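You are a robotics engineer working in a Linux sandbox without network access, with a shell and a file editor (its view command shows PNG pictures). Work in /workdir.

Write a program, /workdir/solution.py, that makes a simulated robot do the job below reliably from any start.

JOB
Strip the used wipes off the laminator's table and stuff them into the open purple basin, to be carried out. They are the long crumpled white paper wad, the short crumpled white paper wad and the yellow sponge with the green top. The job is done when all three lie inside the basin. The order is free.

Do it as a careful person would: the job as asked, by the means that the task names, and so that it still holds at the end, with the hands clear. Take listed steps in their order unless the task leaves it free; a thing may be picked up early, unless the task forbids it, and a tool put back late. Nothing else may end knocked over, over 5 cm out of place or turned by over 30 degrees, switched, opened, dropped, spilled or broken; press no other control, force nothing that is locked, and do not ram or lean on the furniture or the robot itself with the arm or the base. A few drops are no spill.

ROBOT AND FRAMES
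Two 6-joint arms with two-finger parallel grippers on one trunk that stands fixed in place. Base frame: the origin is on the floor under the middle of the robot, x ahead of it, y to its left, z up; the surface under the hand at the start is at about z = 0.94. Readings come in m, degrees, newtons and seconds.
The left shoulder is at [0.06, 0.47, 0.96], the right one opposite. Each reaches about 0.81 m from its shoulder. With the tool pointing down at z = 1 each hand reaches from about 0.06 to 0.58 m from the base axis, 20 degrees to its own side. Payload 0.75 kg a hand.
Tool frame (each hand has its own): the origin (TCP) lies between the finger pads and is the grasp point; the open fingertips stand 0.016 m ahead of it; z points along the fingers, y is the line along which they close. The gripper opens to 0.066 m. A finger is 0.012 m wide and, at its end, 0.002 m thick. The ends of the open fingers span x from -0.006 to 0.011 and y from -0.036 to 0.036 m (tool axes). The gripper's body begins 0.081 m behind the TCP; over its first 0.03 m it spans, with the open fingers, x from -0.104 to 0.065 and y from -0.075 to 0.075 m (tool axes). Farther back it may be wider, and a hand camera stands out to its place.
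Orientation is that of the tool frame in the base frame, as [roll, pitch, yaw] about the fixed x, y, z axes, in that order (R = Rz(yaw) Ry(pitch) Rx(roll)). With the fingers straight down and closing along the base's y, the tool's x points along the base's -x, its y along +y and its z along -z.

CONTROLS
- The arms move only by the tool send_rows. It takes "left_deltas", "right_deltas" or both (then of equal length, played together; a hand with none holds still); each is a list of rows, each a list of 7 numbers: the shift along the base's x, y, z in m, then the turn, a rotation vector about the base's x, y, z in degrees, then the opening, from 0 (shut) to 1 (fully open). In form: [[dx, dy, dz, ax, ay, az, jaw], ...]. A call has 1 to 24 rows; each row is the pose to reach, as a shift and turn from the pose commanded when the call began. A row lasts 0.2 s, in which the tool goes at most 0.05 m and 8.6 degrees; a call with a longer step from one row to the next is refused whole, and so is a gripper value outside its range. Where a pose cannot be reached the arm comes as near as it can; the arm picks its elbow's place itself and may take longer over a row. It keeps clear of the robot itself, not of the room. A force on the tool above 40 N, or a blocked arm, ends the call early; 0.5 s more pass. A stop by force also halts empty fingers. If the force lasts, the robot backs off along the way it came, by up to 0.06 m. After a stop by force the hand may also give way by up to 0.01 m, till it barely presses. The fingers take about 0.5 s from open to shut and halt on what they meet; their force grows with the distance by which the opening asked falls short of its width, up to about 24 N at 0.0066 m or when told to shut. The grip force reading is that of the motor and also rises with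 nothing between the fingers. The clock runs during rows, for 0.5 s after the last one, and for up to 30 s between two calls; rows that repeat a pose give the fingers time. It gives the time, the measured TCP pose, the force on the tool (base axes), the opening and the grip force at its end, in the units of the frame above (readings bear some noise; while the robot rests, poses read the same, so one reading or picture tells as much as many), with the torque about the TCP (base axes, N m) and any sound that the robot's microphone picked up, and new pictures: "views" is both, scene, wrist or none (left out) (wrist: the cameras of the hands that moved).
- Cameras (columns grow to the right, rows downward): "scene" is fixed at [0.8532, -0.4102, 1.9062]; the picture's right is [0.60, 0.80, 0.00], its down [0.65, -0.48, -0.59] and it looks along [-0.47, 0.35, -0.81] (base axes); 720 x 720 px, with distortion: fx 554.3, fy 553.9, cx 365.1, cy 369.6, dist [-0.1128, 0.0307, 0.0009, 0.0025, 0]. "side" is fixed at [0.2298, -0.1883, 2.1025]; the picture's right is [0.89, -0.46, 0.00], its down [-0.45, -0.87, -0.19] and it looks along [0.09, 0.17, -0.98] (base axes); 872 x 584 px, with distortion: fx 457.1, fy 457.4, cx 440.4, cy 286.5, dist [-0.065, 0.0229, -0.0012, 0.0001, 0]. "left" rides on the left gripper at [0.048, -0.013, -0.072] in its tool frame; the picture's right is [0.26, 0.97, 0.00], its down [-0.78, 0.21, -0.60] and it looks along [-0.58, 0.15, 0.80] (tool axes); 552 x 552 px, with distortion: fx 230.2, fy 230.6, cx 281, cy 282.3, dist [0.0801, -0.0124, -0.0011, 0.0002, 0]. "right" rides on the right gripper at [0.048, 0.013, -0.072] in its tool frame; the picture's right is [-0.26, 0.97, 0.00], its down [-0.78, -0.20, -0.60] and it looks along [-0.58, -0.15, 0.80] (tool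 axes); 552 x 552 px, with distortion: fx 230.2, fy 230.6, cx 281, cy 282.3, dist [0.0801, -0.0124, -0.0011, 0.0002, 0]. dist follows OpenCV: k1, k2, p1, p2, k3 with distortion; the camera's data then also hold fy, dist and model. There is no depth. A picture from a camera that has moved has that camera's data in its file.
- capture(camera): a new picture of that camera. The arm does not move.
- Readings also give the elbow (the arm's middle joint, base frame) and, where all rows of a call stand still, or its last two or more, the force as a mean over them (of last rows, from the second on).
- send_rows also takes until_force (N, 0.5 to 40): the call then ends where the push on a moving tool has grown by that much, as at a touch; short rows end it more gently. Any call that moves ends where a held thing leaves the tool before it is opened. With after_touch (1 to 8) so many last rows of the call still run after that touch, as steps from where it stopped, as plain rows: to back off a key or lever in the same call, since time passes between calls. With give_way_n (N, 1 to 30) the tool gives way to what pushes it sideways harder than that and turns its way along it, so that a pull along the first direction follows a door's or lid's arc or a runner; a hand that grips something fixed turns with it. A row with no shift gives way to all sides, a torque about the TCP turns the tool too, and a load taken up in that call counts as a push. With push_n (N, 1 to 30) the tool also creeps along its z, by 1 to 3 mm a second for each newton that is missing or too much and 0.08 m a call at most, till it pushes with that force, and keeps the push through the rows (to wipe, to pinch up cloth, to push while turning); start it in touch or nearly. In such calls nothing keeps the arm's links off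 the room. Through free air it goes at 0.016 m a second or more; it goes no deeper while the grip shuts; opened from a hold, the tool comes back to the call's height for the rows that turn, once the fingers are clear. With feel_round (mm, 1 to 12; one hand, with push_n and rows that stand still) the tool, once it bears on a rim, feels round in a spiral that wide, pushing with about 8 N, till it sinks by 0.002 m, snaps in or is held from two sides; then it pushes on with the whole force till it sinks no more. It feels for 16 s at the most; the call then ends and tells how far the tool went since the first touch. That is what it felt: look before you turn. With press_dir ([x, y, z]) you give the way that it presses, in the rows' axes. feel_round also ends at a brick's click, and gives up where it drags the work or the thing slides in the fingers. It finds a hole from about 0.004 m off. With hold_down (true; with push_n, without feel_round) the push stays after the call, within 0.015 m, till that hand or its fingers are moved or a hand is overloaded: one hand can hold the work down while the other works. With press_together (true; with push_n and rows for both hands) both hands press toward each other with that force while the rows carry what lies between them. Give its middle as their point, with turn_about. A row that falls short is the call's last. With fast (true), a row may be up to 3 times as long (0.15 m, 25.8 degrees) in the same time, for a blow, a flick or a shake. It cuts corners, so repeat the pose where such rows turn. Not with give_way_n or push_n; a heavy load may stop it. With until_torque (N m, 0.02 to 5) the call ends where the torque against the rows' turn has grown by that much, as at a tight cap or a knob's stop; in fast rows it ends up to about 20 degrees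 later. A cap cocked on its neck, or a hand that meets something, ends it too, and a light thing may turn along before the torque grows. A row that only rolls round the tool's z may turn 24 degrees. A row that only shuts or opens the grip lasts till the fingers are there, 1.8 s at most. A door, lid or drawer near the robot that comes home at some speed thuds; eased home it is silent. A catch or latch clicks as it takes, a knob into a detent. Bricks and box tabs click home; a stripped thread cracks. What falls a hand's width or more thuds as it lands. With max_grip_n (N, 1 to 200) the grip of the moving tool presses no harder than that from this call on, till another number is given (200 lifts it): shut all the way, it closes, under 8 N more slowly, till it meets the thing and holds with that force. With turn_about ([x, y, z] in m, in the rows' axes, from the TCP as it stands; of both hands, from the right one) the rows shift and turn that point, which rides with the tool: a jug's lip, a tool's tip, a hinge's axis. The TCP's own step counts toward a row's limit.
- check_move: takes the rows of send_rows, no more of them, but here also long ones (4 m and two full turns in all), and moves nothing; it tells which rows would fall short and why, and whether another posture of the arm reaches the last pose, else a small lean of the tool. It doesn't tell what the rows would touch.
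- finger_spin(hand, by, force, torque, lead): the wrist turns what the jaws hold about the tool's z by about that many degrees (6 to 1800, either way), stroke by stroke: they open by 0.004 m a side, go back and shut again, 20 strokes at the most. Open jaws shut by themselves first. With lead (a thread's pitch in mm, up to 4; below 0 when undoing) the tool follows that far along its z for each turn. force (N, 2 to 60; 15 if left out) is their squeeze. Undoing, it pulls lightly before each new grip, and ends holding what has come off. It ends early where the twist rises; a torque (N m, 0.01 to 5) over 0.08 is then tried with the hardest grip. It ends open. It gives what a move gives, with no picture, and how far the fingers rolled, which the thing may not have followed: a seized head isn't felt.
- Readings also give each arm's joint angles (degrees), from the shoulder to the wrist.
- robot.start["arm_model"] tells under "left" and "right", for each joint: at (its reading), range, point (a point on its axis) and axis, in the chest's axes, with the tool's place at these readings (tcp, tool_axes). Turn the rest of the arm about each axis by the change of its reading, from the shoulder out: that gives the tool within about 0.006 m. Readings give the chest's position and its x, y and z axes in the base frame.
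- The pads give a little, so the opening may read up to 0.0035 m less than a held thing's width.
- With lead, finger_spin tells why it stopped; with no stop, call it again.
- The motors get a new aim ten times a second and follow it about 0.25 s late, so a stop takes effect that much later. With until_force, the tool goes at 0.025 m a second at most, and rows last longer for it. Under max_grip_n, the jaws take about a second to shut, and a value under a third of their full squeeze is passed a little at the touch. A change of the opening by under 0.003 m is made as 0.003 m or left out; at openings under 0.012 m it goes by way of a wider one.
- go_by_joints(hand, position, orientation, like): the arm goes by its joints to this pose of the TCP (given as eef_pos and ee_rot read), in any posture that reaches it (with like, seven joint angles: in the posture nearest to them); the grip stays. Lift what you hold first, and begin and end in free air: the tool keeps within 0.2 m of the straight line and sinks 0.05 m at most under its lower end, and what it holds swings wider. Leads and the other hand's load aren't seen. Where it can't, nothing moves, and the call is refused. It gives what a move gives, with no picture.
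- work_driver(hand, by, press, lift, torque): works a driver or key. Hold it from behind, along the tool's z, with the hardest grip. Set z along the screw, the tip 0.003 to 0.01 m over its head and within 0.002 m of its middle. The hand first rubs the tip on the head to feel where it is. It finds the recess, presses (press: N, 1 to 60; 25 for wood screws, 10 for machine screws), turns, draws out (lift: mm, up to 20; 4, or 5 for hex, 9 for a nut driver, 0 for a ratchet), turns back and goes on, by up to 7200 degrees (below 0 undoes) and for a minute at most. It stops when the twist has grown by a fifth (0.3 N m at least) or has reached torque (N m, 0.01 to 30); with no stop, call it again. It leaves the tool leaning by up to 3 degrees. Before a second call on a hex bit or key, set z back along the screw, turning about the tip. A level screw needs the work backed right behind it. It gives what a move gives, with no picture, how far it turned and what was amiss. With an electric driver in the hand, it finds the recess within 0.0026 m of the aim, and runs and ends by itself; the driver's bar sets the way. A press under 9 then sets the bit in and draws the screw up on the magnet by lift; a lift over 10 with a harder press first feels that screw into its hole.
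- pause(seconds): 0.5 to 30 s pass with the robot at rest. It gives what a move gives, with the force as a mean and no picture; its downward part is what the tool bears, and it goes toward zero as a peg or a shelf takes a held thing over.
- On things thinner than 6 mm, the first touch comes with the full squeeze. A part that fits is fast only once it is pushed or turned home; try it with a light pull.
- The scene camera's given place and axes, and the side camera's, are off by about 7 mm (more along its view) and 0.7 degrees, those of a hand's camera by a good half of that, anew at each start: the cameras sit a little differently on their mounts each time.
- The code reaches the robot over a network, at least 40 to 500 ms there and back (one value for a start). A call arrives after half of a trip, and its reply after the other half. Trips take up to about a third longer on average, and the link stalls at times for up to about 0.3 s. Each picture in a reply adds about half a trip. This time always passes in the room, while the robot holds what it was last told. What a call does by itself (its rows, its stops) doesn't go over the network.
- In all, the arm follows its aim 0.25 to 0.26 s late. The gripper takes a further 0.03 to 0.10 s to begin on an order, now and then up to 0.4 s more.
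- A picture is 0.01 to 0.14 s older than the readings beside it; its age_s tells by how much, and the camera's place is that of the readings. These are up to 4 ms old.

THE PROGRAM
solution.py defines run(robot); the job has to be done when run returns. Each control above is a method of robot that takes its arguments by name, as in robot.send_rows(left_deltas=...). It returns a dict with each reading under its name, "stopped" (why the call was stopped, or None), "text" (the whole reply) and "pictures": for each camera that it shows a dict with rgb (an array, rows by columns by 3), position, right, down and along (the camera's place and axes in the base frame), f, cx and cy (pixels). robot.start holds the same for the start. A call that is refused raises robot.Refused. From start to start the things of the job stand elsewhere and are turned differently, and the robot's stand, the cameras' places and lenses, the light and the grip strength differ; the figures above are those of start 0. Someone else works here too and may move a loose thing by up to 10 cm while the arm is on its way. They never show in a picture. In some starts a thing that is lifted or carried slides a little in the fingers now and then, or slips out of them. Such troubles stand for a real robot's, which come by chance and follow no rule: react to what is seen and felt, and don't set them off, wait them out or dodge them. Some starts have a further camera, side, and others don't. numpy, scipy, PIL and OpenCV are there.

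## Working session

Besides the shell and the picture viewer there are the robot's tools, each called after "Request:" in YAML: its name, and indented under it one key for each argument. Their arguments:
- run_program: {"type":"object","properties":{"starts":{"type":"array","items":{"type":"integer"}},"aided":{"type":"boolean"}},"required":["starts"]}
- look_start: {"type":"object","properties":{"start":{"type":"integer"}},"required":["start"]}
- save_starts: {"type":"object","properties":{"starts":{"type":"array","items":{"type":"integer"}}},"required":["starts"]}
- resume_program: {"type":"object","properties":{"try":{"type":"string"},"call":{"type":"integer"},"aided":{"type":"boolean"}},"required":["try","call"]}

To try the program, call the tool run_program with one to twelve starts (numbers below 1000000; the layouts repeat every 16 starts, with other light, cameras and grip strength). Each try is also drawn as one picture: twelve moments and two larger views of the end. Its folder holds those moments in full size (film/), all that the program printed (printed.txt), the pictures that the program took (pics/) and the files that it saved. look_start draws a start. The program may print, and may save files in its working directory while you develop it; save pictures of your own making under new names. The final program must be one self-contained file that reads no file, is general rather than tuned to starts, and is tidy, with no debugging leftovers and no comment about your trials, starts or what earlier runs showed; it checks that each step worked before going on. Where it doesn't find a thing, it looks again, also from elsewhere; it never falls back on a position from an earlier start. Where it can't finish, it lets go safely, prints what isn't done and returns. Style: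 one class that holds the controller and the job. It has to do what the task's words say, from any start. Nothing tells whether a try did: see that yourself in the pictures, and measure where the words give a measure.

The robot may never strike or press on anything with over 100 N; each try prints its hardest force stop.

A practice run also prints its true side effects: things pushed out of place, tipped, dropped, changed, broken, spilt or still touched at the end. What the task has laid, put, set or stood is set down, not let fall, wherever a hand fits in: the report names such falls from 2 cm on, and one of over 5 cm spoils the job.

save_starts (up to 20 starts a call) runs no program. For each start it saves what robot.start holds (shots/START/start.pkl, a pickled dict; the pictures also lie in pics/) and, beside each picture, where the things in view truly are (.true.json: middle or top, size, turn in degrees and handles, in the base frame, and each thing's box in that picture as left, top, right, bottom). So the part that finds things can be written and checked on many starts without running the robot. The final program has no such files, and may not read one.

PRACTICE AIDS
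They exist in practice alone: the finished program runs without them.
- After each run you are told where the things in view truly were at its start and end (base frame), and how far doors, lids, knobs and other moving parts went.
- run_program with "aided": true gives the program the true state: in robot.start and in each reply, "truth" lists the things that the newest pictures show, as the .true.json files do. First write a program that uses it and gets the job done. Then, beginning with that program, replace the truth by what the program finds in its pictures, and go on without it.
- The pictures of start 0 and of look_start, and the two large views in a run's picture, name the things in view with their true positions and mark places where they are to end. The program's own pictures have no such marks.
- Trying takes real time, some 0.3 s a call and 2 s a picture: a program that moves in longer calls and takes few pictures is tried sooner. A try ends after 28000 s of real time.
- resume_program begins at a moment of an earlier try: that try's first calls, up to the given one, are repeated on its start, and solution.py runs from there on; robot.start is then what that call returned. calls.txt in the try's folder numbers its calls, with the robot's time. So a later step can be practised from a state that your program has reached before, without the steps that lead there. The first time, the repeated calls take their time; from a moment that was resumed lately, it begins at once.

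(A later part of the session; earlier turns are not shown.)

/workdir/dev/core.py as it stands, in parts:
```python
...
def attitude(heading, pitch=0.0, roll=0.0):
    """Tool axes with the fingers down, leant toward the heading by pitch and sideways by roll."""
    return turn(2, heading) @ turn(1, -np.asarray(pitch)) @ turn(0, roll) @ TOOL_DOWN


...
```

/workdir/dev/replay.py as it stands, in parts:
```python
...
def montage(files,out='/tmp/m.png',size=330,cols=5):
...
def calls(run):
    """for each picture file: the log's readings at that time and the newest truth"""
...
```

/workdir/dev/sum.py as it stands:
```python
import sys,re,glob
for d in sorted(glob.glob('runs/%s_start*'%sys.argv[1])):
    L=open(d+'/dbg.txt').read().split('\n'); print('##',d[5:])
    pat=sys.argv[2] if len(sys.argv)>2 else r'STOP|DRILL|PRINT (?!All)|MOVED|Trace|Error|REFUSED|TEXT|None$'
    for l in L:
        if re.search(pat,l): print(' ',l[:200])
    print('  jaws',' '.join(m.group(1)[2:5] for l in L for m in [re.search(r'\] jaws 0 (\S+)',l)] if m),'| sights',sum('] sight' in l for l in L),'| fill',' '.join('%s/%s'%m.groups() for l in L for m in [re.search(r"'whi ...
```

Request:
run_program:
  starts: [1104,2209,3314,4419,5524,6629,7734,8839]

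```text
start 1104: the program ran to its end; ended at 159 s after 88 calls; force stops 0; side effects: none; picture: runs/013_start1104/film.png
truly, at the start (base frame, m): crumpled paper wad middle [0.311, 0.269, 0.961], turned -84.0 degrees; purple plastic basin middle [0.485, -0.053, 1.003], turned -90.0 degrees; crumpled paper wad middle [0.598, 0.314, 0.962], turned -157.0 degrees; sponge middle [0.436, -0.417, 0.956]; paper slip middle [0.359, 0.588, 0.94], its own corners [[0.354, 0.608, 0.94], [0.354, 0.568, 0.94], [0.365, 0.568, 0.94], [0.365, 0.608, 0.94]], 100% lying open; emergency stop middle [0.382, 0.749, 0.969], slid to 0.0 (shut 0.0, open 0.007); black foam pad middle [0.625, -0.54, 0.951]; flattened black plastic bag middle [0.622, -0.35, 0.943], its own corners [[0.507, -0.267, 0.94], [0.537, -0.46, 0.948], [0.738, -0.433, 0.94], [0.708, -0.24, 0.948]], 97% lying open; speed knob middle [0.386, 0.816, 0.95], turned to 0.0 degrees (shut -135.0, open 135.0); printed sheet middle [0.678, 0.637, 1.161], its own corners [[0.425, 0.83, 1.162], [0.412, 0.461, 1.161], [0.931, 0.443, 1.161], [0.944, 0.812, 1.162]], 100% lying open; printed sheet middle [0.676, 0.648, 1.162], its own corners [[0.421, 0.84, 1.163], [0.411, 0.47, 1.162], [0.931, 0.456, 1.162], [0.941, 0.826, 1.163]], 100% lying open; printed sheet middle [0.68, 0.64, 1.161], its own corners [[0.429, 0.837, 1.161], [0.412, 0.467, 1.16], [0.931, 0.444, 1.16], [0.948, 0.814, 1.161]], 100% lying open; printed sheet middle [0.677, 0.648, 1.161], its own corners [[0.421, 0.839, 1.161], [0.413, 0.469, 1.16], [0.933, 0.458, 1.16], [0.941, 0.828, 1.161]], 100% lying open; printed sheet middle [0.68, 0.642, 1.162], its own corners [[0.421, 0.829, 1.163], [0.419, 0.459, 1.162], [0.939, 0.456,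 1.162], [0.941, 0.826, 1.163]], 100% lying open; stack of printed sheets middle [0.678, 0.648, 1.144], turned -91.0 degrees; printed sheet middle [0.686, 0.645, 1.162], its own corners [[0.436, 0.844, 1.162], [0.417, 0.474, 1.161], [0.936, 0.447, 1.161], [0.955, 0.817, 1.162]], 100% lying open
truly, at the end (base frame, m): crumpled paper wad middle [0.474, -0.119, 0.965], turned -40.0 degrees; purple plastic basin middle [0.485, -0.053, 1.003], turned -90.0 degrees; crumpled paper wad middle [0.526, -0.044, 0.966], turned 99.0 degrees; sponge middle [0.41, -0.015, 0.974]; paper slip middle [0.359, 0.588, 0.94], its own corners [[0.354, 0.608, 0.94], [0.354, 0.568, 0.94], [0.365, 0.568, 0.94], [0.365, 0.608, 0.94]], 100% lying open; emergency stop middle [0.382, 0.749, 0.969], slid to 0.0 (shut 0.0, open 0.007); black foam pad middle [0.625, -0.54, 0.951]; flattened black plastic bag middle [0.622, -0.35, 0.943], its own corners [[0.507, -0.267, 0.94], [0.537, -0.46, 0.948], [0.738, -0.433, 0.94], [0.708, -0.24, 0.948]], 97% lying open; printed sheet middle [0.678, 0.637, 1.161], its own corners [[0.425, 0.83, 1.162], [0.412, 0.461, 1.161], [0.931, 0.443, 1.161], [0.944, 0.812, 1.162]], 100% lying open; printed sheet middle [0.676, 0.648, 1.162], its own corners [[0.421, 0.84, 1.163], [0.411, 0.47, 1.162], [0.931, 0.456, 1.162], [0.941, 0.826, 1.163]], 100% lying open; printed sheet middle [0.68, 0.642, 1.162], its own corners [[0.421, 0.829, 1.163], [0.419, 0.459, 1.162], [0.939, 0.456, 1.162], [0.941, 0.826, 1.163]], 100% lying open; stack of printed sheets middle [0.678, 0.648, 1.144], turned -91.0 degrees; printed sheet middle [0.686, 0.645, 1.162], its own corners [[0.436, 0.844, 1.162], [0.417, 0.474, 1.161], [0.936, 0.447, 1.161], [0.955, 0.817, 1.162]], 100%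 lying open; printed sheet middle [0.684, 0.651, 1.161], its own corners [[0.425, 0.836, 1.162], [0.423, 0.466, 1.161], [0.943, 0.465, 1.161], [0.945, 0.835, 1.162]], 100% lying open; waste paper pad middle [0.649, 0.608, 0.942], turned -91.0 degrees
truly, parts that move: emergency stop slides from 0 (shut) to 7 (open) mm: 0 at the start, 0 to 0 on the way, 0 at the end; speed knob turns from -135 (shut) to 135 (open) degrees: 0 at the start, 0 to 0 on the way, 0 at the end
All three wipes lie in the basin.

start 2209: the program ran to its end; ended at 145 s after 86 calls; force stops 0; side effects: none; picture: runs/013_start2209/film.png
truly, at the start (base frame, m): crumpled paper wad middle [0.428, 0.223, 0.961], turned 119.0 degrees; purple plastic basin middle [0.495, -0.046, 1.003], turned -89.0 degrees; crumpled paper wad middle [0.628, 0.328, 0.962], turned 158.0 degrees; sponge middle [0.419, -0.362, 0.956]; paper slip middle [0.409, 0.588, 0.94], its own corners [[0.404, 0.608, 0.94], [0.404, 0.568, 0.94], [0.415, 0.568, 0.94], [0.415, 0.608, 0.94]], 100% lying open; emergency stop middle [0.432, 0.749, 0.969], slid to 0.0 (shut 0.0, open 0.007); speed knob middle [0.436, 0.816, 0.95], turned to 0.0 degrees (shut -135.0, open 135.0); black foam pad middle [0.675, -0.54, 0.951]; flattened black plastic bag middle [0.672, -0.35, 0.943], its own corners [[0.557, -0.267, 0.94], [0.587, -0.46, 0.948], [0.788, -0.433, 0.94], [0.758, -0.24, 0.948]], 97% lying open
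truly, at the end (base frame, m): crumpled paper wad middle [0.479, -0.103, 0.965], turned 129.0 degrees; purple plastic basin middle [0.495, -0.046, 1.003], turned -89.0 degrees; crumpled paper wad middle [0.539, -0.04, 0.966], turned 95.0 degrees; sponge middle [0.445, 0.002, 0.96]; paper slip middle [0.409, 0.588, 0.94], its own corners [[0.404, 0.608, 0.94], [0.404, 0.568, 0.94], [0.415, 0.568, 0.94], [0.415, 0.608, 0.94]], 100% lying open; emergency stop middle [0.432, 0.749, 0.969], slid to 0.0 (shut 0.0, open 0.007); black foam pad middle [0.675, -0.54, 0.951]
truly, parts that move: emergency stop slides from 0 (shut) to 7 (open) mm: 0 at the start, 0 to 0 on the way, 0 at the end; speed knob turns from -135 (shut) to 135 (open) degrees: 0 at the start, 0 to 0 on the way, 0 at the end
All three wipes lie in the basin.

start 3314: the program ran to its end; ended at 162 s after 86 calls; force stops 0; side effects: none; picture: runs/013_start3314/film.png
truly, at the start (base frame, m): crumpled paper wad middle [0.44, 0.267, 0.961], turned 122.0 degrees; purple plastic basin middle [0.437, 0.001, 1.003], turned 1.0 degrees; crumpled paper wad middle [0.651, 0.33, 0.962], turned -179.0 degrees; sponge middle [0.303, -0.348, 0.956]; paper slip middle [0.359, 0.638, 0.94], its own corners [[0.354, 0.658, 0.94], [0.354, 0.618, 0.94], [0.365, 0.618, 0.94], [0.365, 0.658, 0.94]], 100% lying open; black foam pad middle [0.625, -0.49, 0.951]; emergency stop middle [0.382, 0.799, 0.969], slid to 0.0 (shut 0.0, open 0.007); flattened black plastic bag middle [0.622, -0.3, 0.943], its own corners [[0.507, -0.217, 0.94], [0.537, -0.41, 0.948], [0.738, -0.383, 0.94], [0.708, -0.19, 0.948]], 97% lying open; printed sheet middle [0.678, 0.687, 1.161], its own corners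 [[0.425, 0.88, 1.162], [0.412, 0.511, 1.161], [0.931, 0.493, 1.161], [0.944, 0.862, 1.162]], 100% lying open; printed sheet middle [0.68, 0.69, 1.161], its own corners [[0.429, 0.887, 1.161], [0.412, 0.517, 1.16], [0.931, 0.494, 1.16], [0.948, 0.864, 1.161]], 100% lying open; printed sheet middle [0.676, 0.698, 1.162], its own corners [[0.421, 0.89, 1.163], [0.411, 0.52, 1.162], [0.931, 0.506, 1.162], [0.941, 0.876, 1.163]], 100% lying open; printed sheet middle [0.68, 0.692, 1.162], its own corners [[0.421, 0.879, 1.163], [0.419, 0.509, 1.162], [0.939, 0.506, 1.162], [0.941, 0.876, 1.163]], 100% lying open; stack of printed sheets middle [0.678, 0.698, 1.144], turned -91.0 degrees; printed sheet middle [0.686, 0.695, 1.162], its own corners [[0.436, 0.894, 1.162], [0.417, 0.524, 1.161], [0.936, 0.497, 1.161], [0.955, 0.867, 1.162]], 100% lying open
truly, at the end (base frame, m): crumpled paper wad middle [0.497, 0.034, 0.965], turned 151.0 degrees; purple plastic basin middle [0.437, 0.001, 1.003], turned 1.0 degrees; crumpled paper wad middle [0.432, 0.01, 0.966], turned 135.0 degrees; sponge middle [0.394, -0.07, 0.992]; paper slip middle [0.359, 0.638, 0.94], its own corners [[0.354, 0.658, 0.94], [0.354, 0.618, 0.94], [0.365, 0.618, 0.94], [0.365, 0.658, 0.94]], 100% lying open; black foam pad middle [0.625, -0.49, 0.951]; emergency stop middle [0.382, 0.799, 0.969], slid to 0.0 (shut 0.0, open 0.007); flattened black plastic bag middle [0.622, -0.3, 0.943], its own corners [[0.507, -0.217, 0.94], [0.537, -0.41, 0.948], [0.738, -0.383, 0.94], [0.708, -0.19, 0.948]], 97% lying open; printed sheet middle [0.678, 0.687, 1.161], its own corners [[0.425, 0.88, 1.162], [0.412, 0.511, 1.161], [0.931, 0.493, 1.161], [0.944, 0.862, 1.162]], 100% lying open; printed sheet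 middle [0.676, 0.698, 1.162], its own corners [[0.421, 0.89, 1.163], [0.411, 0.52, 1.162], [0.931, 0.506, 1.162], [0.941, 0.876, 1.163]], 100% lying open; printed sheet middle [0.68, 0.692, 1.162], its own corners [[0.421, 0.879, 1.163], [0.419, 0.509, 1.162], [0.939, 0.506, 1.162], [0.941, 0.876, 1.163]], 100% lying open; stack of printed sheets middle [0.678, 0.698, 1.144], turned -91.0 degrees
truly, parts that move: emergency stop slides from 0 (shut) to 7 (open) mm: 0 at the start, 0 to 0 on the way, 0 at the end; conveyor belt slides from -3 (shut) to 3 (open) mm: 0 at the start, 0 to 0 on the way, -0 at the end
All three wipes lie in the basin.

start 4419: the program ran to its end; ended at 166 s after 88 calls; force stops 0; side effects: none; picture: runs/013_start4419/film.png
truly, at the start (base frame, m): crumpled paper wad middle [0.414, 0.244, 0.961], turned -32.0 degrees; purple plastic basin middle [0.485, -0.053, 1.003], turned -90.0 degrees; crumpled paper wad middle [0.656, 0.301, 0.962], turned 115.0 degrees; sponge middle [0.341, -0.359, 0.956]; paper slip middle [0.359, 0.588, 0.94], its own corners [[0.354, 0.608, 0.94], [0.354, 0.568, 0.94], [0.365, 0.568, 0.94], [0.365, 0.608, 0.94]], 100% lying open; emergency stop middle [0.382, 0.749, 0.969], slid to 0.0 (shut 0.0, open 0.007); black foam pad middle [0.625, -0.54, 0.951]; flattened black plastic bag middle [0.622, -0.35, 0.943], its own corners [[0.507, -0.267, 0.94], [0.537, -0.46, 0.948], [0.738, -0.433, 0.94], [0.708, -0.24, 0.948]], 97% lying open; printed sheet middle [0.678, 0.637, 1.161], its own corners [[0.425, 0.83, 1.162], [0.412, 0.461, 1.161], [0.931, 0.443, 1.161], [0.944, 0.812, 1.162]], 100% lying open; speed knob middle [0.386, 0.816, 0.95], turned to 0.0 degrees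 (shut -135.0, open 135.0); printed sheet middle [0.676, 0.648, 1.162], its own corners [[0.421, 0.84, 1.163], [0.411, 0.47, 1.162], [0.931, 0.456, 1.162], [0.941, 0.826, 1.163]], 100% lying open; printed sheet middle [0.68, 0.64, 1.161], its own corners [[0.429, 0.837, 1.161], [0.412, 0.467, 1.16], [0.931, 0.444, 1.16], [0.948, 0.814, 1.161]], 100% lying open; printed sheet middle [0.677, 0.648, 1.161], its own corners [[0.421, 0.839, 1.161], [0.413, 0.469, 1.16], [0.933, 0.458, 1.16], [0.941, 0.828, 1.161]], 100% lying open; printed sheet middle [0.68, 0.642, 1.162], its own corners [[0.421, 0.829, 1.163], [0.419, 0.459, 1.162], [0.939, 0.456, 1.162], [0.941, 0.826, 1.163]], 100% lying open; stack of printed sheets middle [0.678, 0.648, 1.144], turned -91.0 degrees; printed sheet middle [0.686, 0.645, 1.162], its own corners [[0.436, 0.844, 1.162], [0.417, 0.474, 1.161], [0.936, 0.447, 1.161], [0.955, 0.817, 1.162]], 100% lying open
truly, at the end (base frame, m): crumpled paper wad middle [0.467, -0.121, 0.965], turned -55.0 degrees; purple plastic basin middle [0.485, -0.053, 1.003], turned -90.0 degrees; crumpled paper wad middle [0.516, -0.053, 0.966], turned 101.0 degrees; sponge middle [0.423, -0.029, 0.976]; paper slip middle [0.359, 0.588, 0.94], its own corners [[0.354, 0.608, 0.94], [0.354, 0.568, 0.94], [0.365, 0.568, 0.94], [0.365, 0.608, 0.94]], 100% lying open; black foam pad middle [0.625, -0.54, 0.951]; flattened black plastic bag middle [0.622, -0.35, 0.943], its own corners [[0.507, -0.267, 0.94], [0.537, -0.46, 0.948], [0.738, -0.433, 0.94], [0.708, -0.24, 0.948]], 97% lying open; printed sheet middle [0.678, 0.637, 1.161], its own corners [[0.425, 0.83, 1.162], [0.412, 0.461, 1.161], [0.931, 0.443, 1.161], [0.944, 0.812, 1.162]], 100% lying open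; printed sheet middle [0.676, 0.648, 1.162], its own corners [[0.421, 0.84, 1.163], [0.411, 0.47, 1.162], [0.931, 0.456, 1.162], [0.941, 0.826, 1.163]], 100% lying open; printed sheet middle [0.68, 0.642, 1.162], its own corners [[0.421, 0.829, 1.163], [0.419, 0.459, 1.162], [0.939, 0.456, 1.162], [0.941, 0.826, 1.163]], 100% lying open; stack of printed sheets middle [0.678, 0.648, 1.144], turned -91.0 degrees; printed sheet middle [0.686, 0.645, 1.162], its own corners [[0.436, 0.844, 1.162], [0.417, 0.474, 1.161], [0.936, 0.447, 1.161], [0.955, 0.817, 1.162]], 100% lying open; printed sheet middle [0.684, 0.651, 1.161], its own corners [[0.425, 0.836, 1.162], [0.423, 0.466, 1.161], [0.943, 0.465, 1.161], [0.945, 0.835, 1.162]], 100% lying open; waste paper pad middle [0.649, 0.608, 0.942], turned -91.0 degrees
truly, parts that move: emergency stop slides from 0 (shut) to 7 (open) mm: 0 at the start, 0 to 0 on the way, 0 at the end; speed knob turns from -135 (shut) to 135 (open) degrees: 0 at the start, 0 to 0 on the way, 0 at the end; conveyor belt slides from -3 (shut) to 3 (open) mm: -0 at the start, -0 to -0 on the way, 0 at the end
All three wipes lie in the basin.

start 5524: the program ran to its end; ended at 227 s after 129 calls; force stops 0; side effects: none; picture: runs/013_start5524/film.png
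truly, at the start (base frame, m): crumpled paper wad middle [0.461, 0.337, 0.961], turned 125.0 degrees; purple plastic basin middle [0.535, -0.003, 1.003], turned -90.0 degrees; crumpled paper wad middle [0.703, 0.357, 0.962], turned -92.0 degrees; sponge middle [0.423, -0.383, 0.956]; paper slip middle [0.409, 0.638, 0.94], its own corners [[0.404, 0.658, 0.94], [0.404, 0.618, 0.94], [0.415, 0.618, 0.94], [0.415, 0.658, 0.94]], 100% lying open; emergency stop middle [0.432, 0.799, 0.969], slid to 0.0 (shut 0.0, open 0.007); black foam pad middle [0.675, -0.49, 0.951]; red stop button middle [0.493, 0.809, 0.955], slid to -0.0 (shut 0.0, open 0.005)
truly, at the end (base frame, m): crumpled paper wad middle [0.548, -0.052, 0.965], turned 150.0 degrees; purple plastic basin middle [0.535, -0.003, 1.003], turned -90.0 degrees; crumpled paper wad middle [0.548, -0.006, 1.0], turned -77.0 degrees; sponge middle [0.538, 0.06, 0.96]; paper slip middle [0.409, 0.638, 0.94], its own corners [[0.404, 0.658, 0.94], [0.404, 0.618, 0.94], [0.415, 0.618, 0.94], [0.415, 0.658, 0.94]], 100% lying open; emergency stop middle [0.432, 0.799, 0.969], slid to 0.0 (shut 0.0, open 0.007); black foam pad middle [0.675, -0.49, 0.951]; red stop button middle [0.493, 0.809, 0.955], slid to -0.0 (shut 0.0, open 0.005)
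truly, parts that move: emergency stop slides from 0 (shut) to 7 (open) mm: 0 at the start, 0 to 0 on the way, 0 at the end; red stop button slides from 0 (shut) to 5 (open) mm: -0 at the start, -0 to -0 on the way, -0 at the end; conveyor belt slides from -3 (shut) to 3 (open) mm: 0 at the start, 0 to 0 on the way, 0 at the end
Moving the long wad broke off: it slipped out of the fingers
Moving the long wad broke off: it slipped out of the fingers
All three wipes lie in the basin.

start 6629: the program ran to its end; ended at 167 s after 86 calls; force stops 0; side effects: none; picture: runs/013_start6629/film.png
truly, at the start (base frame, m): crumpled paper wad middle [0.38, 0.183, 0.961], turned 9.0 degrees; purple plastic basin middle [0.535, -0.053, 1.003], turned -90.0 degrees; crumpled paper wad middle [0.75, 0.33, 0.962], turned -164.0 degrees; sponge middle [0.477, -0.399, 0.956]; paper slip middle [0.409, 0.588, 0.94], its own corners [[0.404, 0.608, 0.94], [0.404, 0.568, 0.94], [0.415, 0.568, 0.94], [0.415, 0.608, 0.94]], 100% lying open; emergency stop middle [0.432, 0.749, 0.969], slid to 0.0 (shut 0.0, open 0.007); speed knob middle [0.436, 0.816, 0.95], turned to 0.0 degrees (shut -135.0, open 135.0); black foam pad middle [0.675, -0.54, 0.951]; flattened black plastic bag middle [0.672, -0.35, 0.943], its own corners [[0.557, -0.267, 0.94], [0.587, -0.46, 0.948], [0.788, -0.433, 0.94], [0.758, -0.24, 0.948]], 97% lying open
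truly, at the end (base frame, m): crumpled paper wad middle [0.605, -0.056, 0.965], turned -54.0 degrees; purple plastic basin middle [0.535, -0.053, 1.003], turned -90.0 degrees; crumpled paper wad middle [0.503, -0.093, 0.966], turned 142.0 degrees; sponge middle [0.507, -0.059, 0.991]; paper slip middle [0.409, 0.588, 0.94], its own corners [[0.404, 0.608, 0.94], [0.404, 0.568, 0.94], [0.415, 0.568, 0.94], [0.415, 0.608, 0.94]], 100% lying open; emergency stop middle [0.432, 0.749, 0.969], slid to 0.0 (shut 0.0, open 0.007); speed knob middle [0.436, 0.816, 0.95], turned to 0.0 degrees (shut -135.0, open 135.0); black foam pad middle [0.675, -0.54, 0.951]; flattened black plastic bag middle [0.672, -0.35, 0.943], its own corners [[0.557, -0.267, 0.94], [0.587, -0.46, 0.948], [0.788, -0.433, 0.94], [0.758, -0.24, 0.948]], 97% lying open
truly, parts that move: emergency stop slides from 0 (shut) to 7 (open) mm: 0 at the start, 0 to 0 on the way, 0 at the end; speed knob turns from -135 (shut) to 135 (open) degrees: 0 at the start, 0 to 0 on the way, 0 at the end; conveyor belt slides from -3 (shut) to 3 (open) mm: 0 at the start, 0 to 0 on the way, 0 at the end
All three wipes lie in the basin.

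start 7734: the program ran to its end; ended at 150 s after 86 calls; force stops 0; side effects: none; picture: runs/013_start7734/film.png
truly, at the start (base frame, m): crumpled paper wad middle [0.441, 0.213, 0.961], turned -175.0 degrees; purple plastic basin middle [0.485, -0.053, 1.003], turned -90.0 degrees; crumpled paper wad middle [0.627, 0.263, 0.962], turned 98.0 degrees; sponge middle [0.403, -0.43, 0.956]; paper slip middle [0.359, 0.588, 0.94], its own corners [[0.354, 0.608, 0.94], [0.354, 0.568, 0.94], [0.365, 0.568, 0.94], [0.365, 0.608, 0.94]], 100% lying open; emergency stop middle [0.382, 0.749, 0.969], slid to 0.0 (shut 0.0, open 0.007); black foam pad middle [0.625, -0.54, 0.951]; flattened black plastic bag middle [0.622, -0.35, 0.943], its own corners [[0.507, -0.267, 0.94], [0.537, -0.46, 0.948], [0.738, -0.433, 0.94], [0.708, -0.24, 0.948]], 97% lying open; speed knob middle [0.386, 0.816, 0.95], turned to 0.0 degrees (shut -135.0, open 135.0); printed sheet middle [0.678, 0.637, 1.161], its own corners [[0.425, 0.83, 1.162], [0.412, 0.461, 1.161], [0.931, 0.443, 1.161], [0.944, 0.812, 1.162]], 100% lying open; printed sheet middle [0.676, 0.648, 1.162], its own corners [[0.421, 0.84, 1.163], [0.411, 0.47, 1.162], [0.931, 0.456, 1.162], [0.941, 0.826, 1.163]], 100% lying open; printed sheet middle [0.68, 0.64, 1.161], its own corners [[0.429, 0.837, 1.161], [0.412, 0.467, 1.16], [0.931, 0.444, 1.16], [0.948, 0.814, 1.161]], 100% lying open; printed sheet middle [0.677, 0.648, 1.161], its own corners [[0.421, 0.839, 1.161], [0.413, 0.469, 1.16], [0.933, 0.458, 1.16], [0.941, 0.828, 1.161]], 100% lying open; printed sheet middle [0.68, 0.642, 1.162], its own corners [[0.421, 0.829, 1.163], [0.419, 0.459, 1.162], [0.939, 0.456, 1.162], [0.941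, 0.826, 1.163]], 100% lying open; stack of printed sheets middle [0.678, 0.648, 1.144], turned -91.0 degrees; printed sheet middle [0.686, 0.645, 1.162], its own corners [[0.436, 0.844, 1.162], [0.417, 0.474, 1.161], [0.936, 0.447, 1.161], [0.955, 0.817, 1.162]], 100% lying open
truly, at the end (base frame, m): crumpled paper wad middle [0.452, -0.113, 0.965], turned 125.0 degrees; purple plastic basin middle [0.485, -0.053, 1.003], turned -90.0 degrees; crumpled paper wad middle [0.501, -0.049, 0.966], turned 115.0 degrees; sponge middle [0.409, -0.013, 0.977]; black foam pad middle [0.625, -0.54, 0.951]; flattened black plastic bag middle [0.622, -0.35, 0.943], its own corners [[0.507, -0.267, 0.94], [0.537, -0.46, 0.948], [0.738, -0.433, 0.94], [0.708, -0.24, 0.948]], 97% lying open; printed sheet middle [0.678, 0.637, 1.161], its own corners [[0.425, 0.83, 1.162], [0.412, 0.461, 1.161], [0.931, 0.443, 1.161], [0.944, 0.812, 1.162]], 100% lying open; printed sheet middle [0.676, 0.648, 1.162], its own corners [[0.421, 0.84, 1.163], [0.411, 0.47, 1.162], [0.931, 0.456, 1.162], [0.941, 0.826, 1.163]], 100% lying open; printed sheet middle [0.68, 0.642, 1.162], its own corners [[0.421, 0.829, 1.163], [0.419, 0.459, 1.162], [0.939, 0.456, 1.162], [0.941, 0.826, 1.163]], 100% lying open; stack of printed sheets middle [0.678, 0.648, 1.144], turned -91.0 degrees; printed sheet middle [0.686, 0.645, 1.162], its own corners [[0.436, 0.844, 1.162], [0.417, 0.474, 1.161], [0.936, 0.447, 1.161], [0.955, 0.817, 1.162]], 100% lying open; waste paper pad middle [0.649, 0.608, 0.942], turned -91.0 degrees; waste paper pad middle [0.672, 0.606, 0.966], turned -91.0 degrees; stack of printed sheets middle [0.706, 0.644, 1.113], turned -90.0 degrees
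truly, parts that move: emergency stop slides from 0 (shut) to 7 (open) mm: 0 at the start, 0 to 0 on the way, 0 at the end; speed knob turns from -135 (shut) to 135 (open) degrees: 0 at the start, 0 to 0 on the way, 0 at the end; conveyor belt slides from -3 (shut) to 3 (open) mm: -0 at the start, -0 to -0 on the way, -0 at the end; green start button slides from 0 (shut) to 5 (open) mm: -0 at the start, -0 to -0 on the way, -0 at the end
All three wipes lie in the basin.

start 8839: the program ran to its end; ended at 160 s after 90 calls; force stops 0; side effects: none; picture: runs/013_start8839/film.png
truly, at the start (base frame, m): crumpled paper wad middle [0.385, 0.331, 0.961], turned 146.0 degrees; purple plastic basin middle [0.483, 0.02, 1.003], turned -3.0 degrees; crumpled paper wad middle [0.66, 0.253, 0.962], turned -4.0 degrees; sponge middle [0.431, -0.385, 0.956]; paper slip middle [0.359, 0.638, 0.94], its own corners [[0.354, 0.658, 0.94], [0.354, 0.618, 0.94], [0.365, 0.618, 0.94], [0.365, 0.658, 0.94]], 100% lying open; black foam pad middle [0.625, -0.49, 0.951]; emergency stop middle [0.382, 0.799, 0.969], slid to 0.0 (shut 0.0, open 0.007); flattened black plastic bag middle [0.622, -0.3, 0.943], its own corners [[0.507, -0.217, 0.94], [0.537, -0.41, 0.948], [0.738, -0.383, 0.94], [0.708, -0.19, 0.948]], 97% lying open; printed sheet middle [0.678, 0.687, 1.161], its own corners [[0.425, 0.88, 1.162], [0.412, 0.511, 1.161], [0.931, 0.493, 1.161], [0.944, 0.862, 1.162]], 100% lying open; printed sheet middle [0.68, 0.69, 1.161], its own corners [[0.429, 0.887, 1.161], [0.412, 0.517, 1.16], [0.931, 0.494, 1.16], [0.948, 0.864, 1.161]], 100% lying open; printed sheet middle [0.676, 0.698, 1.162], its own corners [[0.421, 0.89, 1.163], [0.411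, 0.52, 1.162], [0.931, 0.506, 1.162], [0.941, 0.876, 1.163]], 100% lying open; printed sheet middle [0.68, 0.692, 1.162], its own corners [[0.421, 0.879, 1.163], [0.419, 0.509, 1.162], [0.939, 0.506, 1.162], [0.941, 0.876, 1.163]], 100% lying open; printed sheet middle [0.677, 0.698, 1.161], its own corners [[0.421, 0.889, 1.161], [0.413, 0.519, 1.16], [0.933, 0.508, 1.16], [0.941, 0.878, 1.161]], 100% lying open; stack of printed sheets middle [0.678, 0.698, 1.144], turned -91.0 degrees; printed sheet middle [0.686, 0.695, 1.162], its own corners [[0.436, 0.894, 1.162], [0.417, 0.524, 1.161], [0.936, 0.497, 1.161], [0.955, 0.867, 1.162]], 100% lying open; printed sheet middle [0.684, 0.701, 1.161], its own corners [[0.425, 0.886, 1.162], [0.423, 0.516, 1.161], [0.943, 0.515, 1.161], [0.945, 0.885, 1.162]], 100% lying open
truly, at the end (base frame, m): crumpled paper wad middle [0.524, 0.055, 0.965], turned 127.0 degrees; purple plastic basin middle [0.483, 0.02, 1.003], turned -3.0 degrees; crumpled paper wad middle [0.473, 0.02, 0.966], turned -44.0 degrees; sponge middle [0.446, 0.005, 0.991]; black foam pad middle [0.625, -0.49, 0.951]; flattened black plastic bag middle [0.622, -0.3, 0.943], its own corners [[0.507, -0.217, 0.94], [0.537, -0.41, 0.948], [0.738, -0.383, 0.94], [0.708, -0.19, 0.948]], 97% lying open; printed sheet middle [0.678, 0.687, 1.161], its own corners [[0.425, 0.88, 1.162], [0.412, 0.511, 1.161], [0.931, 0.493, 1.161], [0.944, 0.862, 1.162]], 100% lying open; printed sheet middle [0.676, 0.698, 1.162], its own corners [[0.421, 0.89, 1.163], [0.411, 0.52, 1.162], [0.931, 0.506, 1.162], [0.941, 0.876, 1.163]], 100% lying open; printed sheet middle [0.68, 0.692, 1.162], its own corners [[0.421, 0.879, 1.163], [0.419, 0.509, 1.162], [0.939,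 0.506, 1.162], [0.941, 0.876, 1.163]], 100% lying open; stack of printed sheets middle [0.678, 0.698, 1.144], turned -91.0 degrees
truly, parts that move: emergency stop slides from 0 (shut) to 7 (open) mm: 0 at the start, 0 to 0 on the way, 0 at the end; conveyor belt slides from -3 (shut) to 3 (open) mm: -0 at the start, -0 to -0 on the way, -0 at the end
All three wipes lie in the basin.
```

```bash
cd /workdir && python3 dev/sum.py 013 | cut -c1-150; grep -E "grasp|jaws|sight|STOP" runs/013_start5524/dbg.txt | cut -c1-130 | grep -v "jaws 1" | head -36; grep -E "grasp|jaws long" runs/009_start36/dbg.txt | cut -c1-170 | head -9; python3 - <<'E'
import sys; sys.path.insert(0,'dev')
from replay import *
C=[x for x in calls('runs/009_start36') if x.cam=='left' and 12<x.n<48]
print([x.n for x in C])
montage([x.file for x in C if x.n in (13,15,17,20,37,39,41,47)],size=400,cols=4)
E
```

```text
## 013_start1104
  jaws 038 0 049 0 027 0 | sights 10 | fill 0/0 97/0 161/0 164/0 188/49
## 013_start2209
  jaws 039 0 045 0 028 0 | sights 9 | fill 0/0 103/0 166/0 175/0 194/60
## 013_start3314
  jaws 039 0 047 000 017 0 | sights 9 | fill 0/0 89/0 153/0 178/0 183/35
## 013_start4419
  jaws 041 0 048 0 028 0 | sights 10 | fill 0/0 103/0 159/0 173/0 195/63
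## 013_start5524
  [ 16  28.1] STOP stopped in row 6 (left hand): the held thing left the tool; the commanded pose is now the measured one [-11.0, 1.0, -4.2] [0.2, -0.
  [ 17  29.7] PRINT Moving the long wad broke off: it slipped out of the fingers
  [ 39  67.2] STOP stopped in row 6 (left hand): the held thing left the tool; the commanded pose is now the measured one [-4.3, 1.2, -3.5] [-0.8, 0.7
  [ 40  68.8] PRINT Moving the long wad broke off: it slipped out of the fingers
  jaws 036 0 041 047 0 027 0 042 0 | sights 15 | fill 0/0 0/0 0/0 58/0 61/0 77/62 85/55 184/31
## 013_start6629
  [ 82 157.6] STOP stopped in row 1 (right hand): the held thing left the tool; the commanded pose is now the measured one [0.4, 0.1, 0.3] [3.0, 3.9, 
  jaws 038 0 044 0 026 0 | sights 9 | fill 0/0 90/0 151/0 172/0 176/45
## 013_start7734
  jaws 041 0 046 0 028 0 | sights 9 | fill 0/0 94/0 156/0 175/0 194/37
## 013_start8839
  jaws 039 0 048 0 027 0 | sights 10 | fill 0/0 88/0 150/0 166/0 94/104
[  9  13.8] sight long wad [0.693 0.347 0.962] 94 c1.15 sh0.95 h0.044  in tool [ -5  -3 168]
[ 11  16.7] sight long wad [0.695 0.348 0.962] 95 c0.99 sh0.93 h0.044  in tool [ -6   2 107]
[ 13  18.5] sight long wad [0.695 0.349 0.962] 96 c0.96 sh0.93 h0.044  in tool [-6  2 90]
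[ 13  18.5] grasp left 6 [184.  17.  27.]
[ 15  25.7] jaws 0 0.0366 14.8
[ 16  28.1] STOP stopped in row 6 (left hand): the held thing left the tool; the commanded pose is now the measured one [-11.0, 1.
[ 20  37.2] jaws 0 0.0 3.4
[ 29  51.1] sight long wad [0.69  0.35  0.962] 107 c1.13 sh0.94 h0.044  in tool [ -2  -6 170]
[ 31  53.8] sight long wad [0.691 0.352 0.962] 108 c0.95 sh0.96 h0.044  in tool [ -6   2 104]
[ 33  55.7] sight long wad [0.692 0.352 0.962] 108 c0.79 sh0.93 h0.044  in tool [-7  1 85]
[ 33  55.7] grasp left 8 [184.  20.  22.]
[ 35  61.7] jaws 0 0.0415 10.9
[ 39  67.2] STOP stopped in row 6 (left hand): the held thing left the tool; the commanded pose is now the measured one [-4.3, 1.2
[ 49  81.8] sight short wad [0.455 0.329 0.961] 129 c1.24 sh1.00 h0.042  in tool [  9   1 162]
[ 51  84.5] sight short wad [0.456 0.334 0.961] 130 c1.24 sh0.99 h0.042  in tool [-2  3 93]
[ 53  86.5] sight short wad [0.456 0.336 0.961] 130 c1.12 sh0.99 h0.042  in tool [-4  3 57]
[ 53  86.5] grasp left 6 [180.  19.   0.]
[ 55  91.5] jaws 0 0.0477 11.1
[ 66 111.5] jaws 0 0.0 4.1
[ 79 134.0] sight sponge [ 0.428 -0.39   0.957] -22 c0.73 sh1.00 h0.032  in tool [ -5  10 169]
[ 81 136.7] sight sponge [ 0.424 -0.385  0.957] -22 c0.67 sh1.00 h0.032  in tool [  2   4 101]
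[ 83 138.9] sight sponge [ 0.423 -0.383  0.957] -21 c0.51 sh1.00 h0.032  in tool [-2  2 49]
[ 83 138.9] grasp right -3 [ 0. 19.  0.]
[ 85 145.2] jaws 0 0.0276 12.3
[ 96 166.6] jaws 0 0.0 5.9
[108 187.1] sight long wad [0.723 0.345 0.962] 117 c1.24 sh0.90 h0.044  in tool [-18   4 180]
[110 189.7] sight long wad [0.726 0.348 0.962] 117 c1.22 sh0.84 h0.044  in tool [-20   0 116]
[112 191.7] sight long wad [0.727 0.349 0.962] 116 c1.18 sh0.78 h0.044  in tool [-19  -3  93]
[112 191.7] grasp left 21 [184.  29.  19.]
[114 197.4] jaws 0 0.0425 12.7
[125 217.2] jaws 0 0.0 3.6
[ 13  16.3] grasp left 6 [184.  18.  27.]
[ 15  20.2] before jaws long wad true [0.703, 0.357, 0.962] yaw -92.0 tilt 0 [0.94, 0.985] in tool [ 1  5 12] model  basin [0.535, -0.003] -90.0
[ 17  22.5] after jaws long wad true [0.703, 0.357, 0.96] yaw -78.0 tilt 3 [0.936, 0.984] in tool [ 5  1 16] model  basin [0.535, -0.003] -90.0
[ 20  26.7] before jaws long wad true [0.695, 0.36, 0.962] yaw -79.0 tilt 0 [0.94, 0.985] in tool [ 3  6 39] model  basin [0.535, -0.003] -90.0
[ 22  28.4] after jaws long wad true [0.695, 0.36, 0.962] yaw -79.0 tilt 0 [0.94, 0.985] in tool [ 3  6 39] model  basin [0.535, -0.003] -90.0
[ 37  51.8] grasp left 5 [183.  21.  21.]
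[ 39  55.5] before jaws long wad true [0.694, 0.36, 0.962] yaw -78.0 tilt 0 [0.94, 0.985] in tool [-2  4  9] model  basin [0.535, -0.003] -90.0
[ 41  57.9] after jaws long wad true [0.696, 0.353, 0.962] yaw -61.0 tilt 6 [0.936, 0.987] in tool [-6  0 11] model  basin [0.535, -0.003] -90.0
[ 49  71.6] before jaws long wad true [0.555, -0.005, 0.999] yaw -76.0 tilt 21 [0.95, 1.049] in tool [-15  -4   7] model  basin [0.535, -0.003] -90.0
[13, 15, 17, 20, 22, 27, 31, 35, 37, 39, 41, 46, 47]
```

View /tmp/m.png

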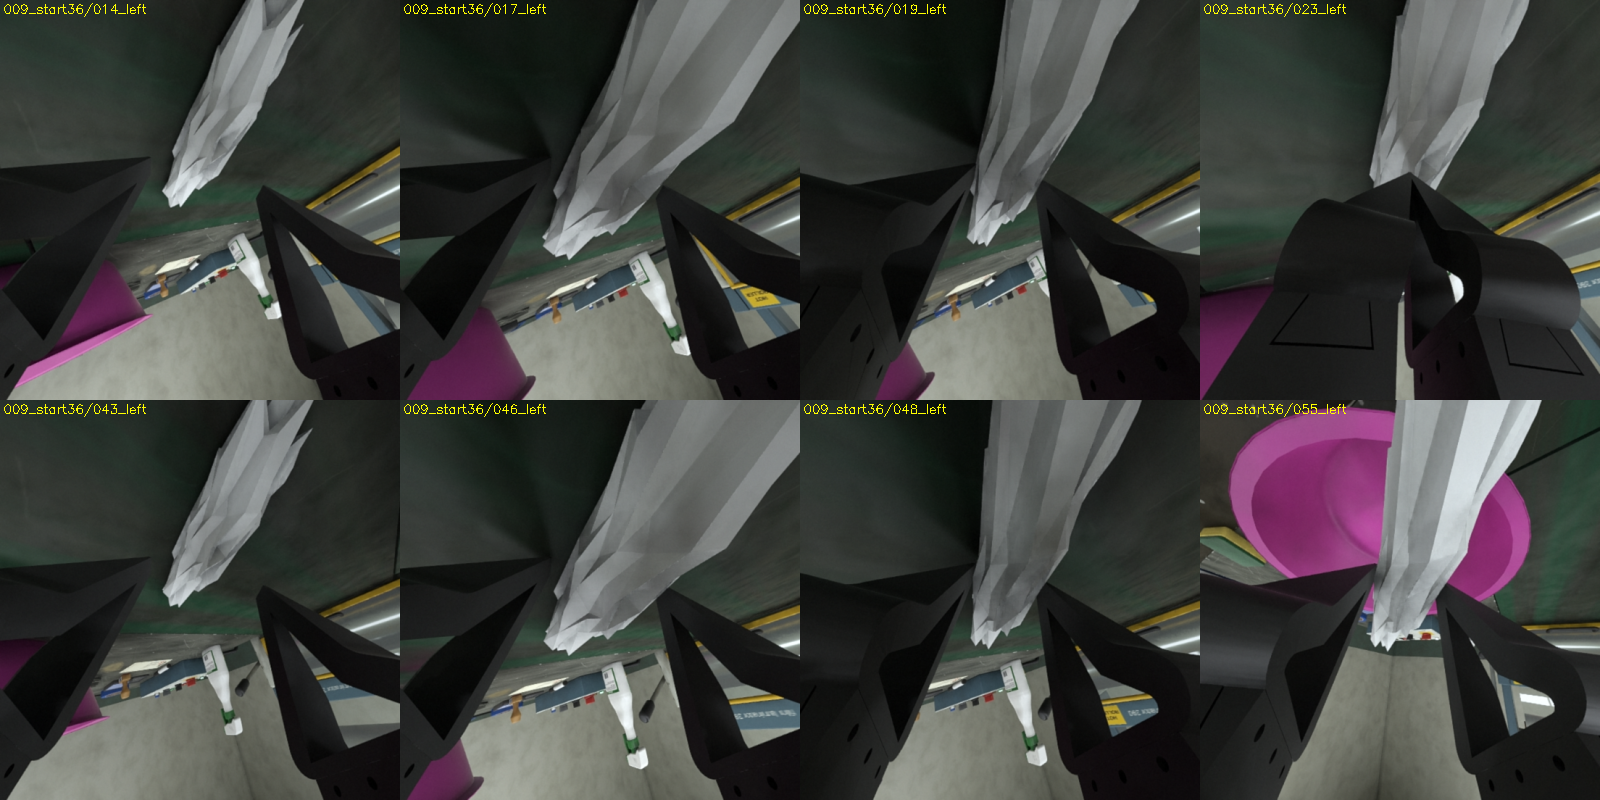

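```bash
cd /workdir && python3 - <<'E'
import glob,re,sys; sys.path.insert(0,'dev')
from core import *
seen={}
for d in sorted(glob.glob('runs/009*')+glob.glob('runs/010*')+glob.glob('runs/013*')+glob.glob('runs/008*')):
    lay=int(d.split('start')[1])%16; G=[]
    for m in re.finditer(r'\] grasp (\w+) (-?\d+) \[(.*?)\]',open(d+'/dbg.txt').read()):
        s,p,r=np.radians([float(x) for x in m.group(3).split()]); A=attitude(s,p,r)
        G.append(f"a{m.group(2):>3} p{np.degrees(p):3.0f} r{np.degrees(r):3.0f} skew{np.degrees(np.arcsin(A[0,1])):3.0f}")
    seen[lay]=G[:3]
for k in sorted(seen): print(f'{k:2d}',' | '.join(seen[k]))
E
```

```text
 0 a-17 p 22 r -1 skew  0 | a  6 p 18 r  0 skew -0 | a -3 p 18 r -0 skew  0
 1 a 16 p 20 r  1 skew  0 | a  6 p 19 r  0 skew -0 | a  3 p 18 r  0 skew -0
 2 a-17 p 23 r -0 skew  0 | a  6 p 19 r  0 skew -0 | a -3 p 17 r -0 skew  0
 3 a  8 p 23 r 13 skew  7 | a  6 p 20 r -0 skew -0 | a -3 p 20 r -0 skew  0
 4 a  6 p 17 r 27 skew 11 | a  8 p 20 r 22 skew 11 | a  6 p 19 r  0 skew -0
 5 a-33 p 45 r -5 skew  5 | a -6 p 18 r -0 skew  0 | a -3 p 20 r  0 skew  0
 6 a 13 p 27 r 12 skew  7 | a -8 p 29 r -8 skew  6 | a -3 p 18 r -0 skew  0
 7 a-11 p 26 r -4 skew  3 | a  6 p 20 r  0 skew -0 | a -3 p 20 r -0 skew  0
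 8 a-16 p 20 r -0 skew  0 | a  6 p 19 r  0 skew -0 | a -3 p 19 r  0 skew  0
 9 a  6 p 18 r -0 skew -0 | a 10 p 12 r  2 skew  0 | a -3 p 18 r -0 skew  0
10 a 23 p 29 r  0 skew -0 | a  6 p 13 r  0 skew -0 | a -3 p 18 r -0 skew  0
11 a-18 p 24 r -0 skew  0 | a -6 p 18 r  0 skew  0 | a -3 p 19 r  0 skew  0
12 a-14 p 24 r-10 skew  6 | a -6 p 18 r  0 skew  0 | a -3 p 18 r  0 skew  0
13 a-12 p 26 r-16 skew 10 | a  6 p 20 r  0 skew -0 | a -3 p 20 r  0 skew  0
14 a -7 p 24 r -3 skew  2 | a -3 p 19 r -0 skew  0 | a 28 p 38 r  2 skew  1
15 a-13 p 26 r-13 skew  8 | a  6 p 20 r -0 skew -0 | a  3 p 20 r -0 skew -0
```

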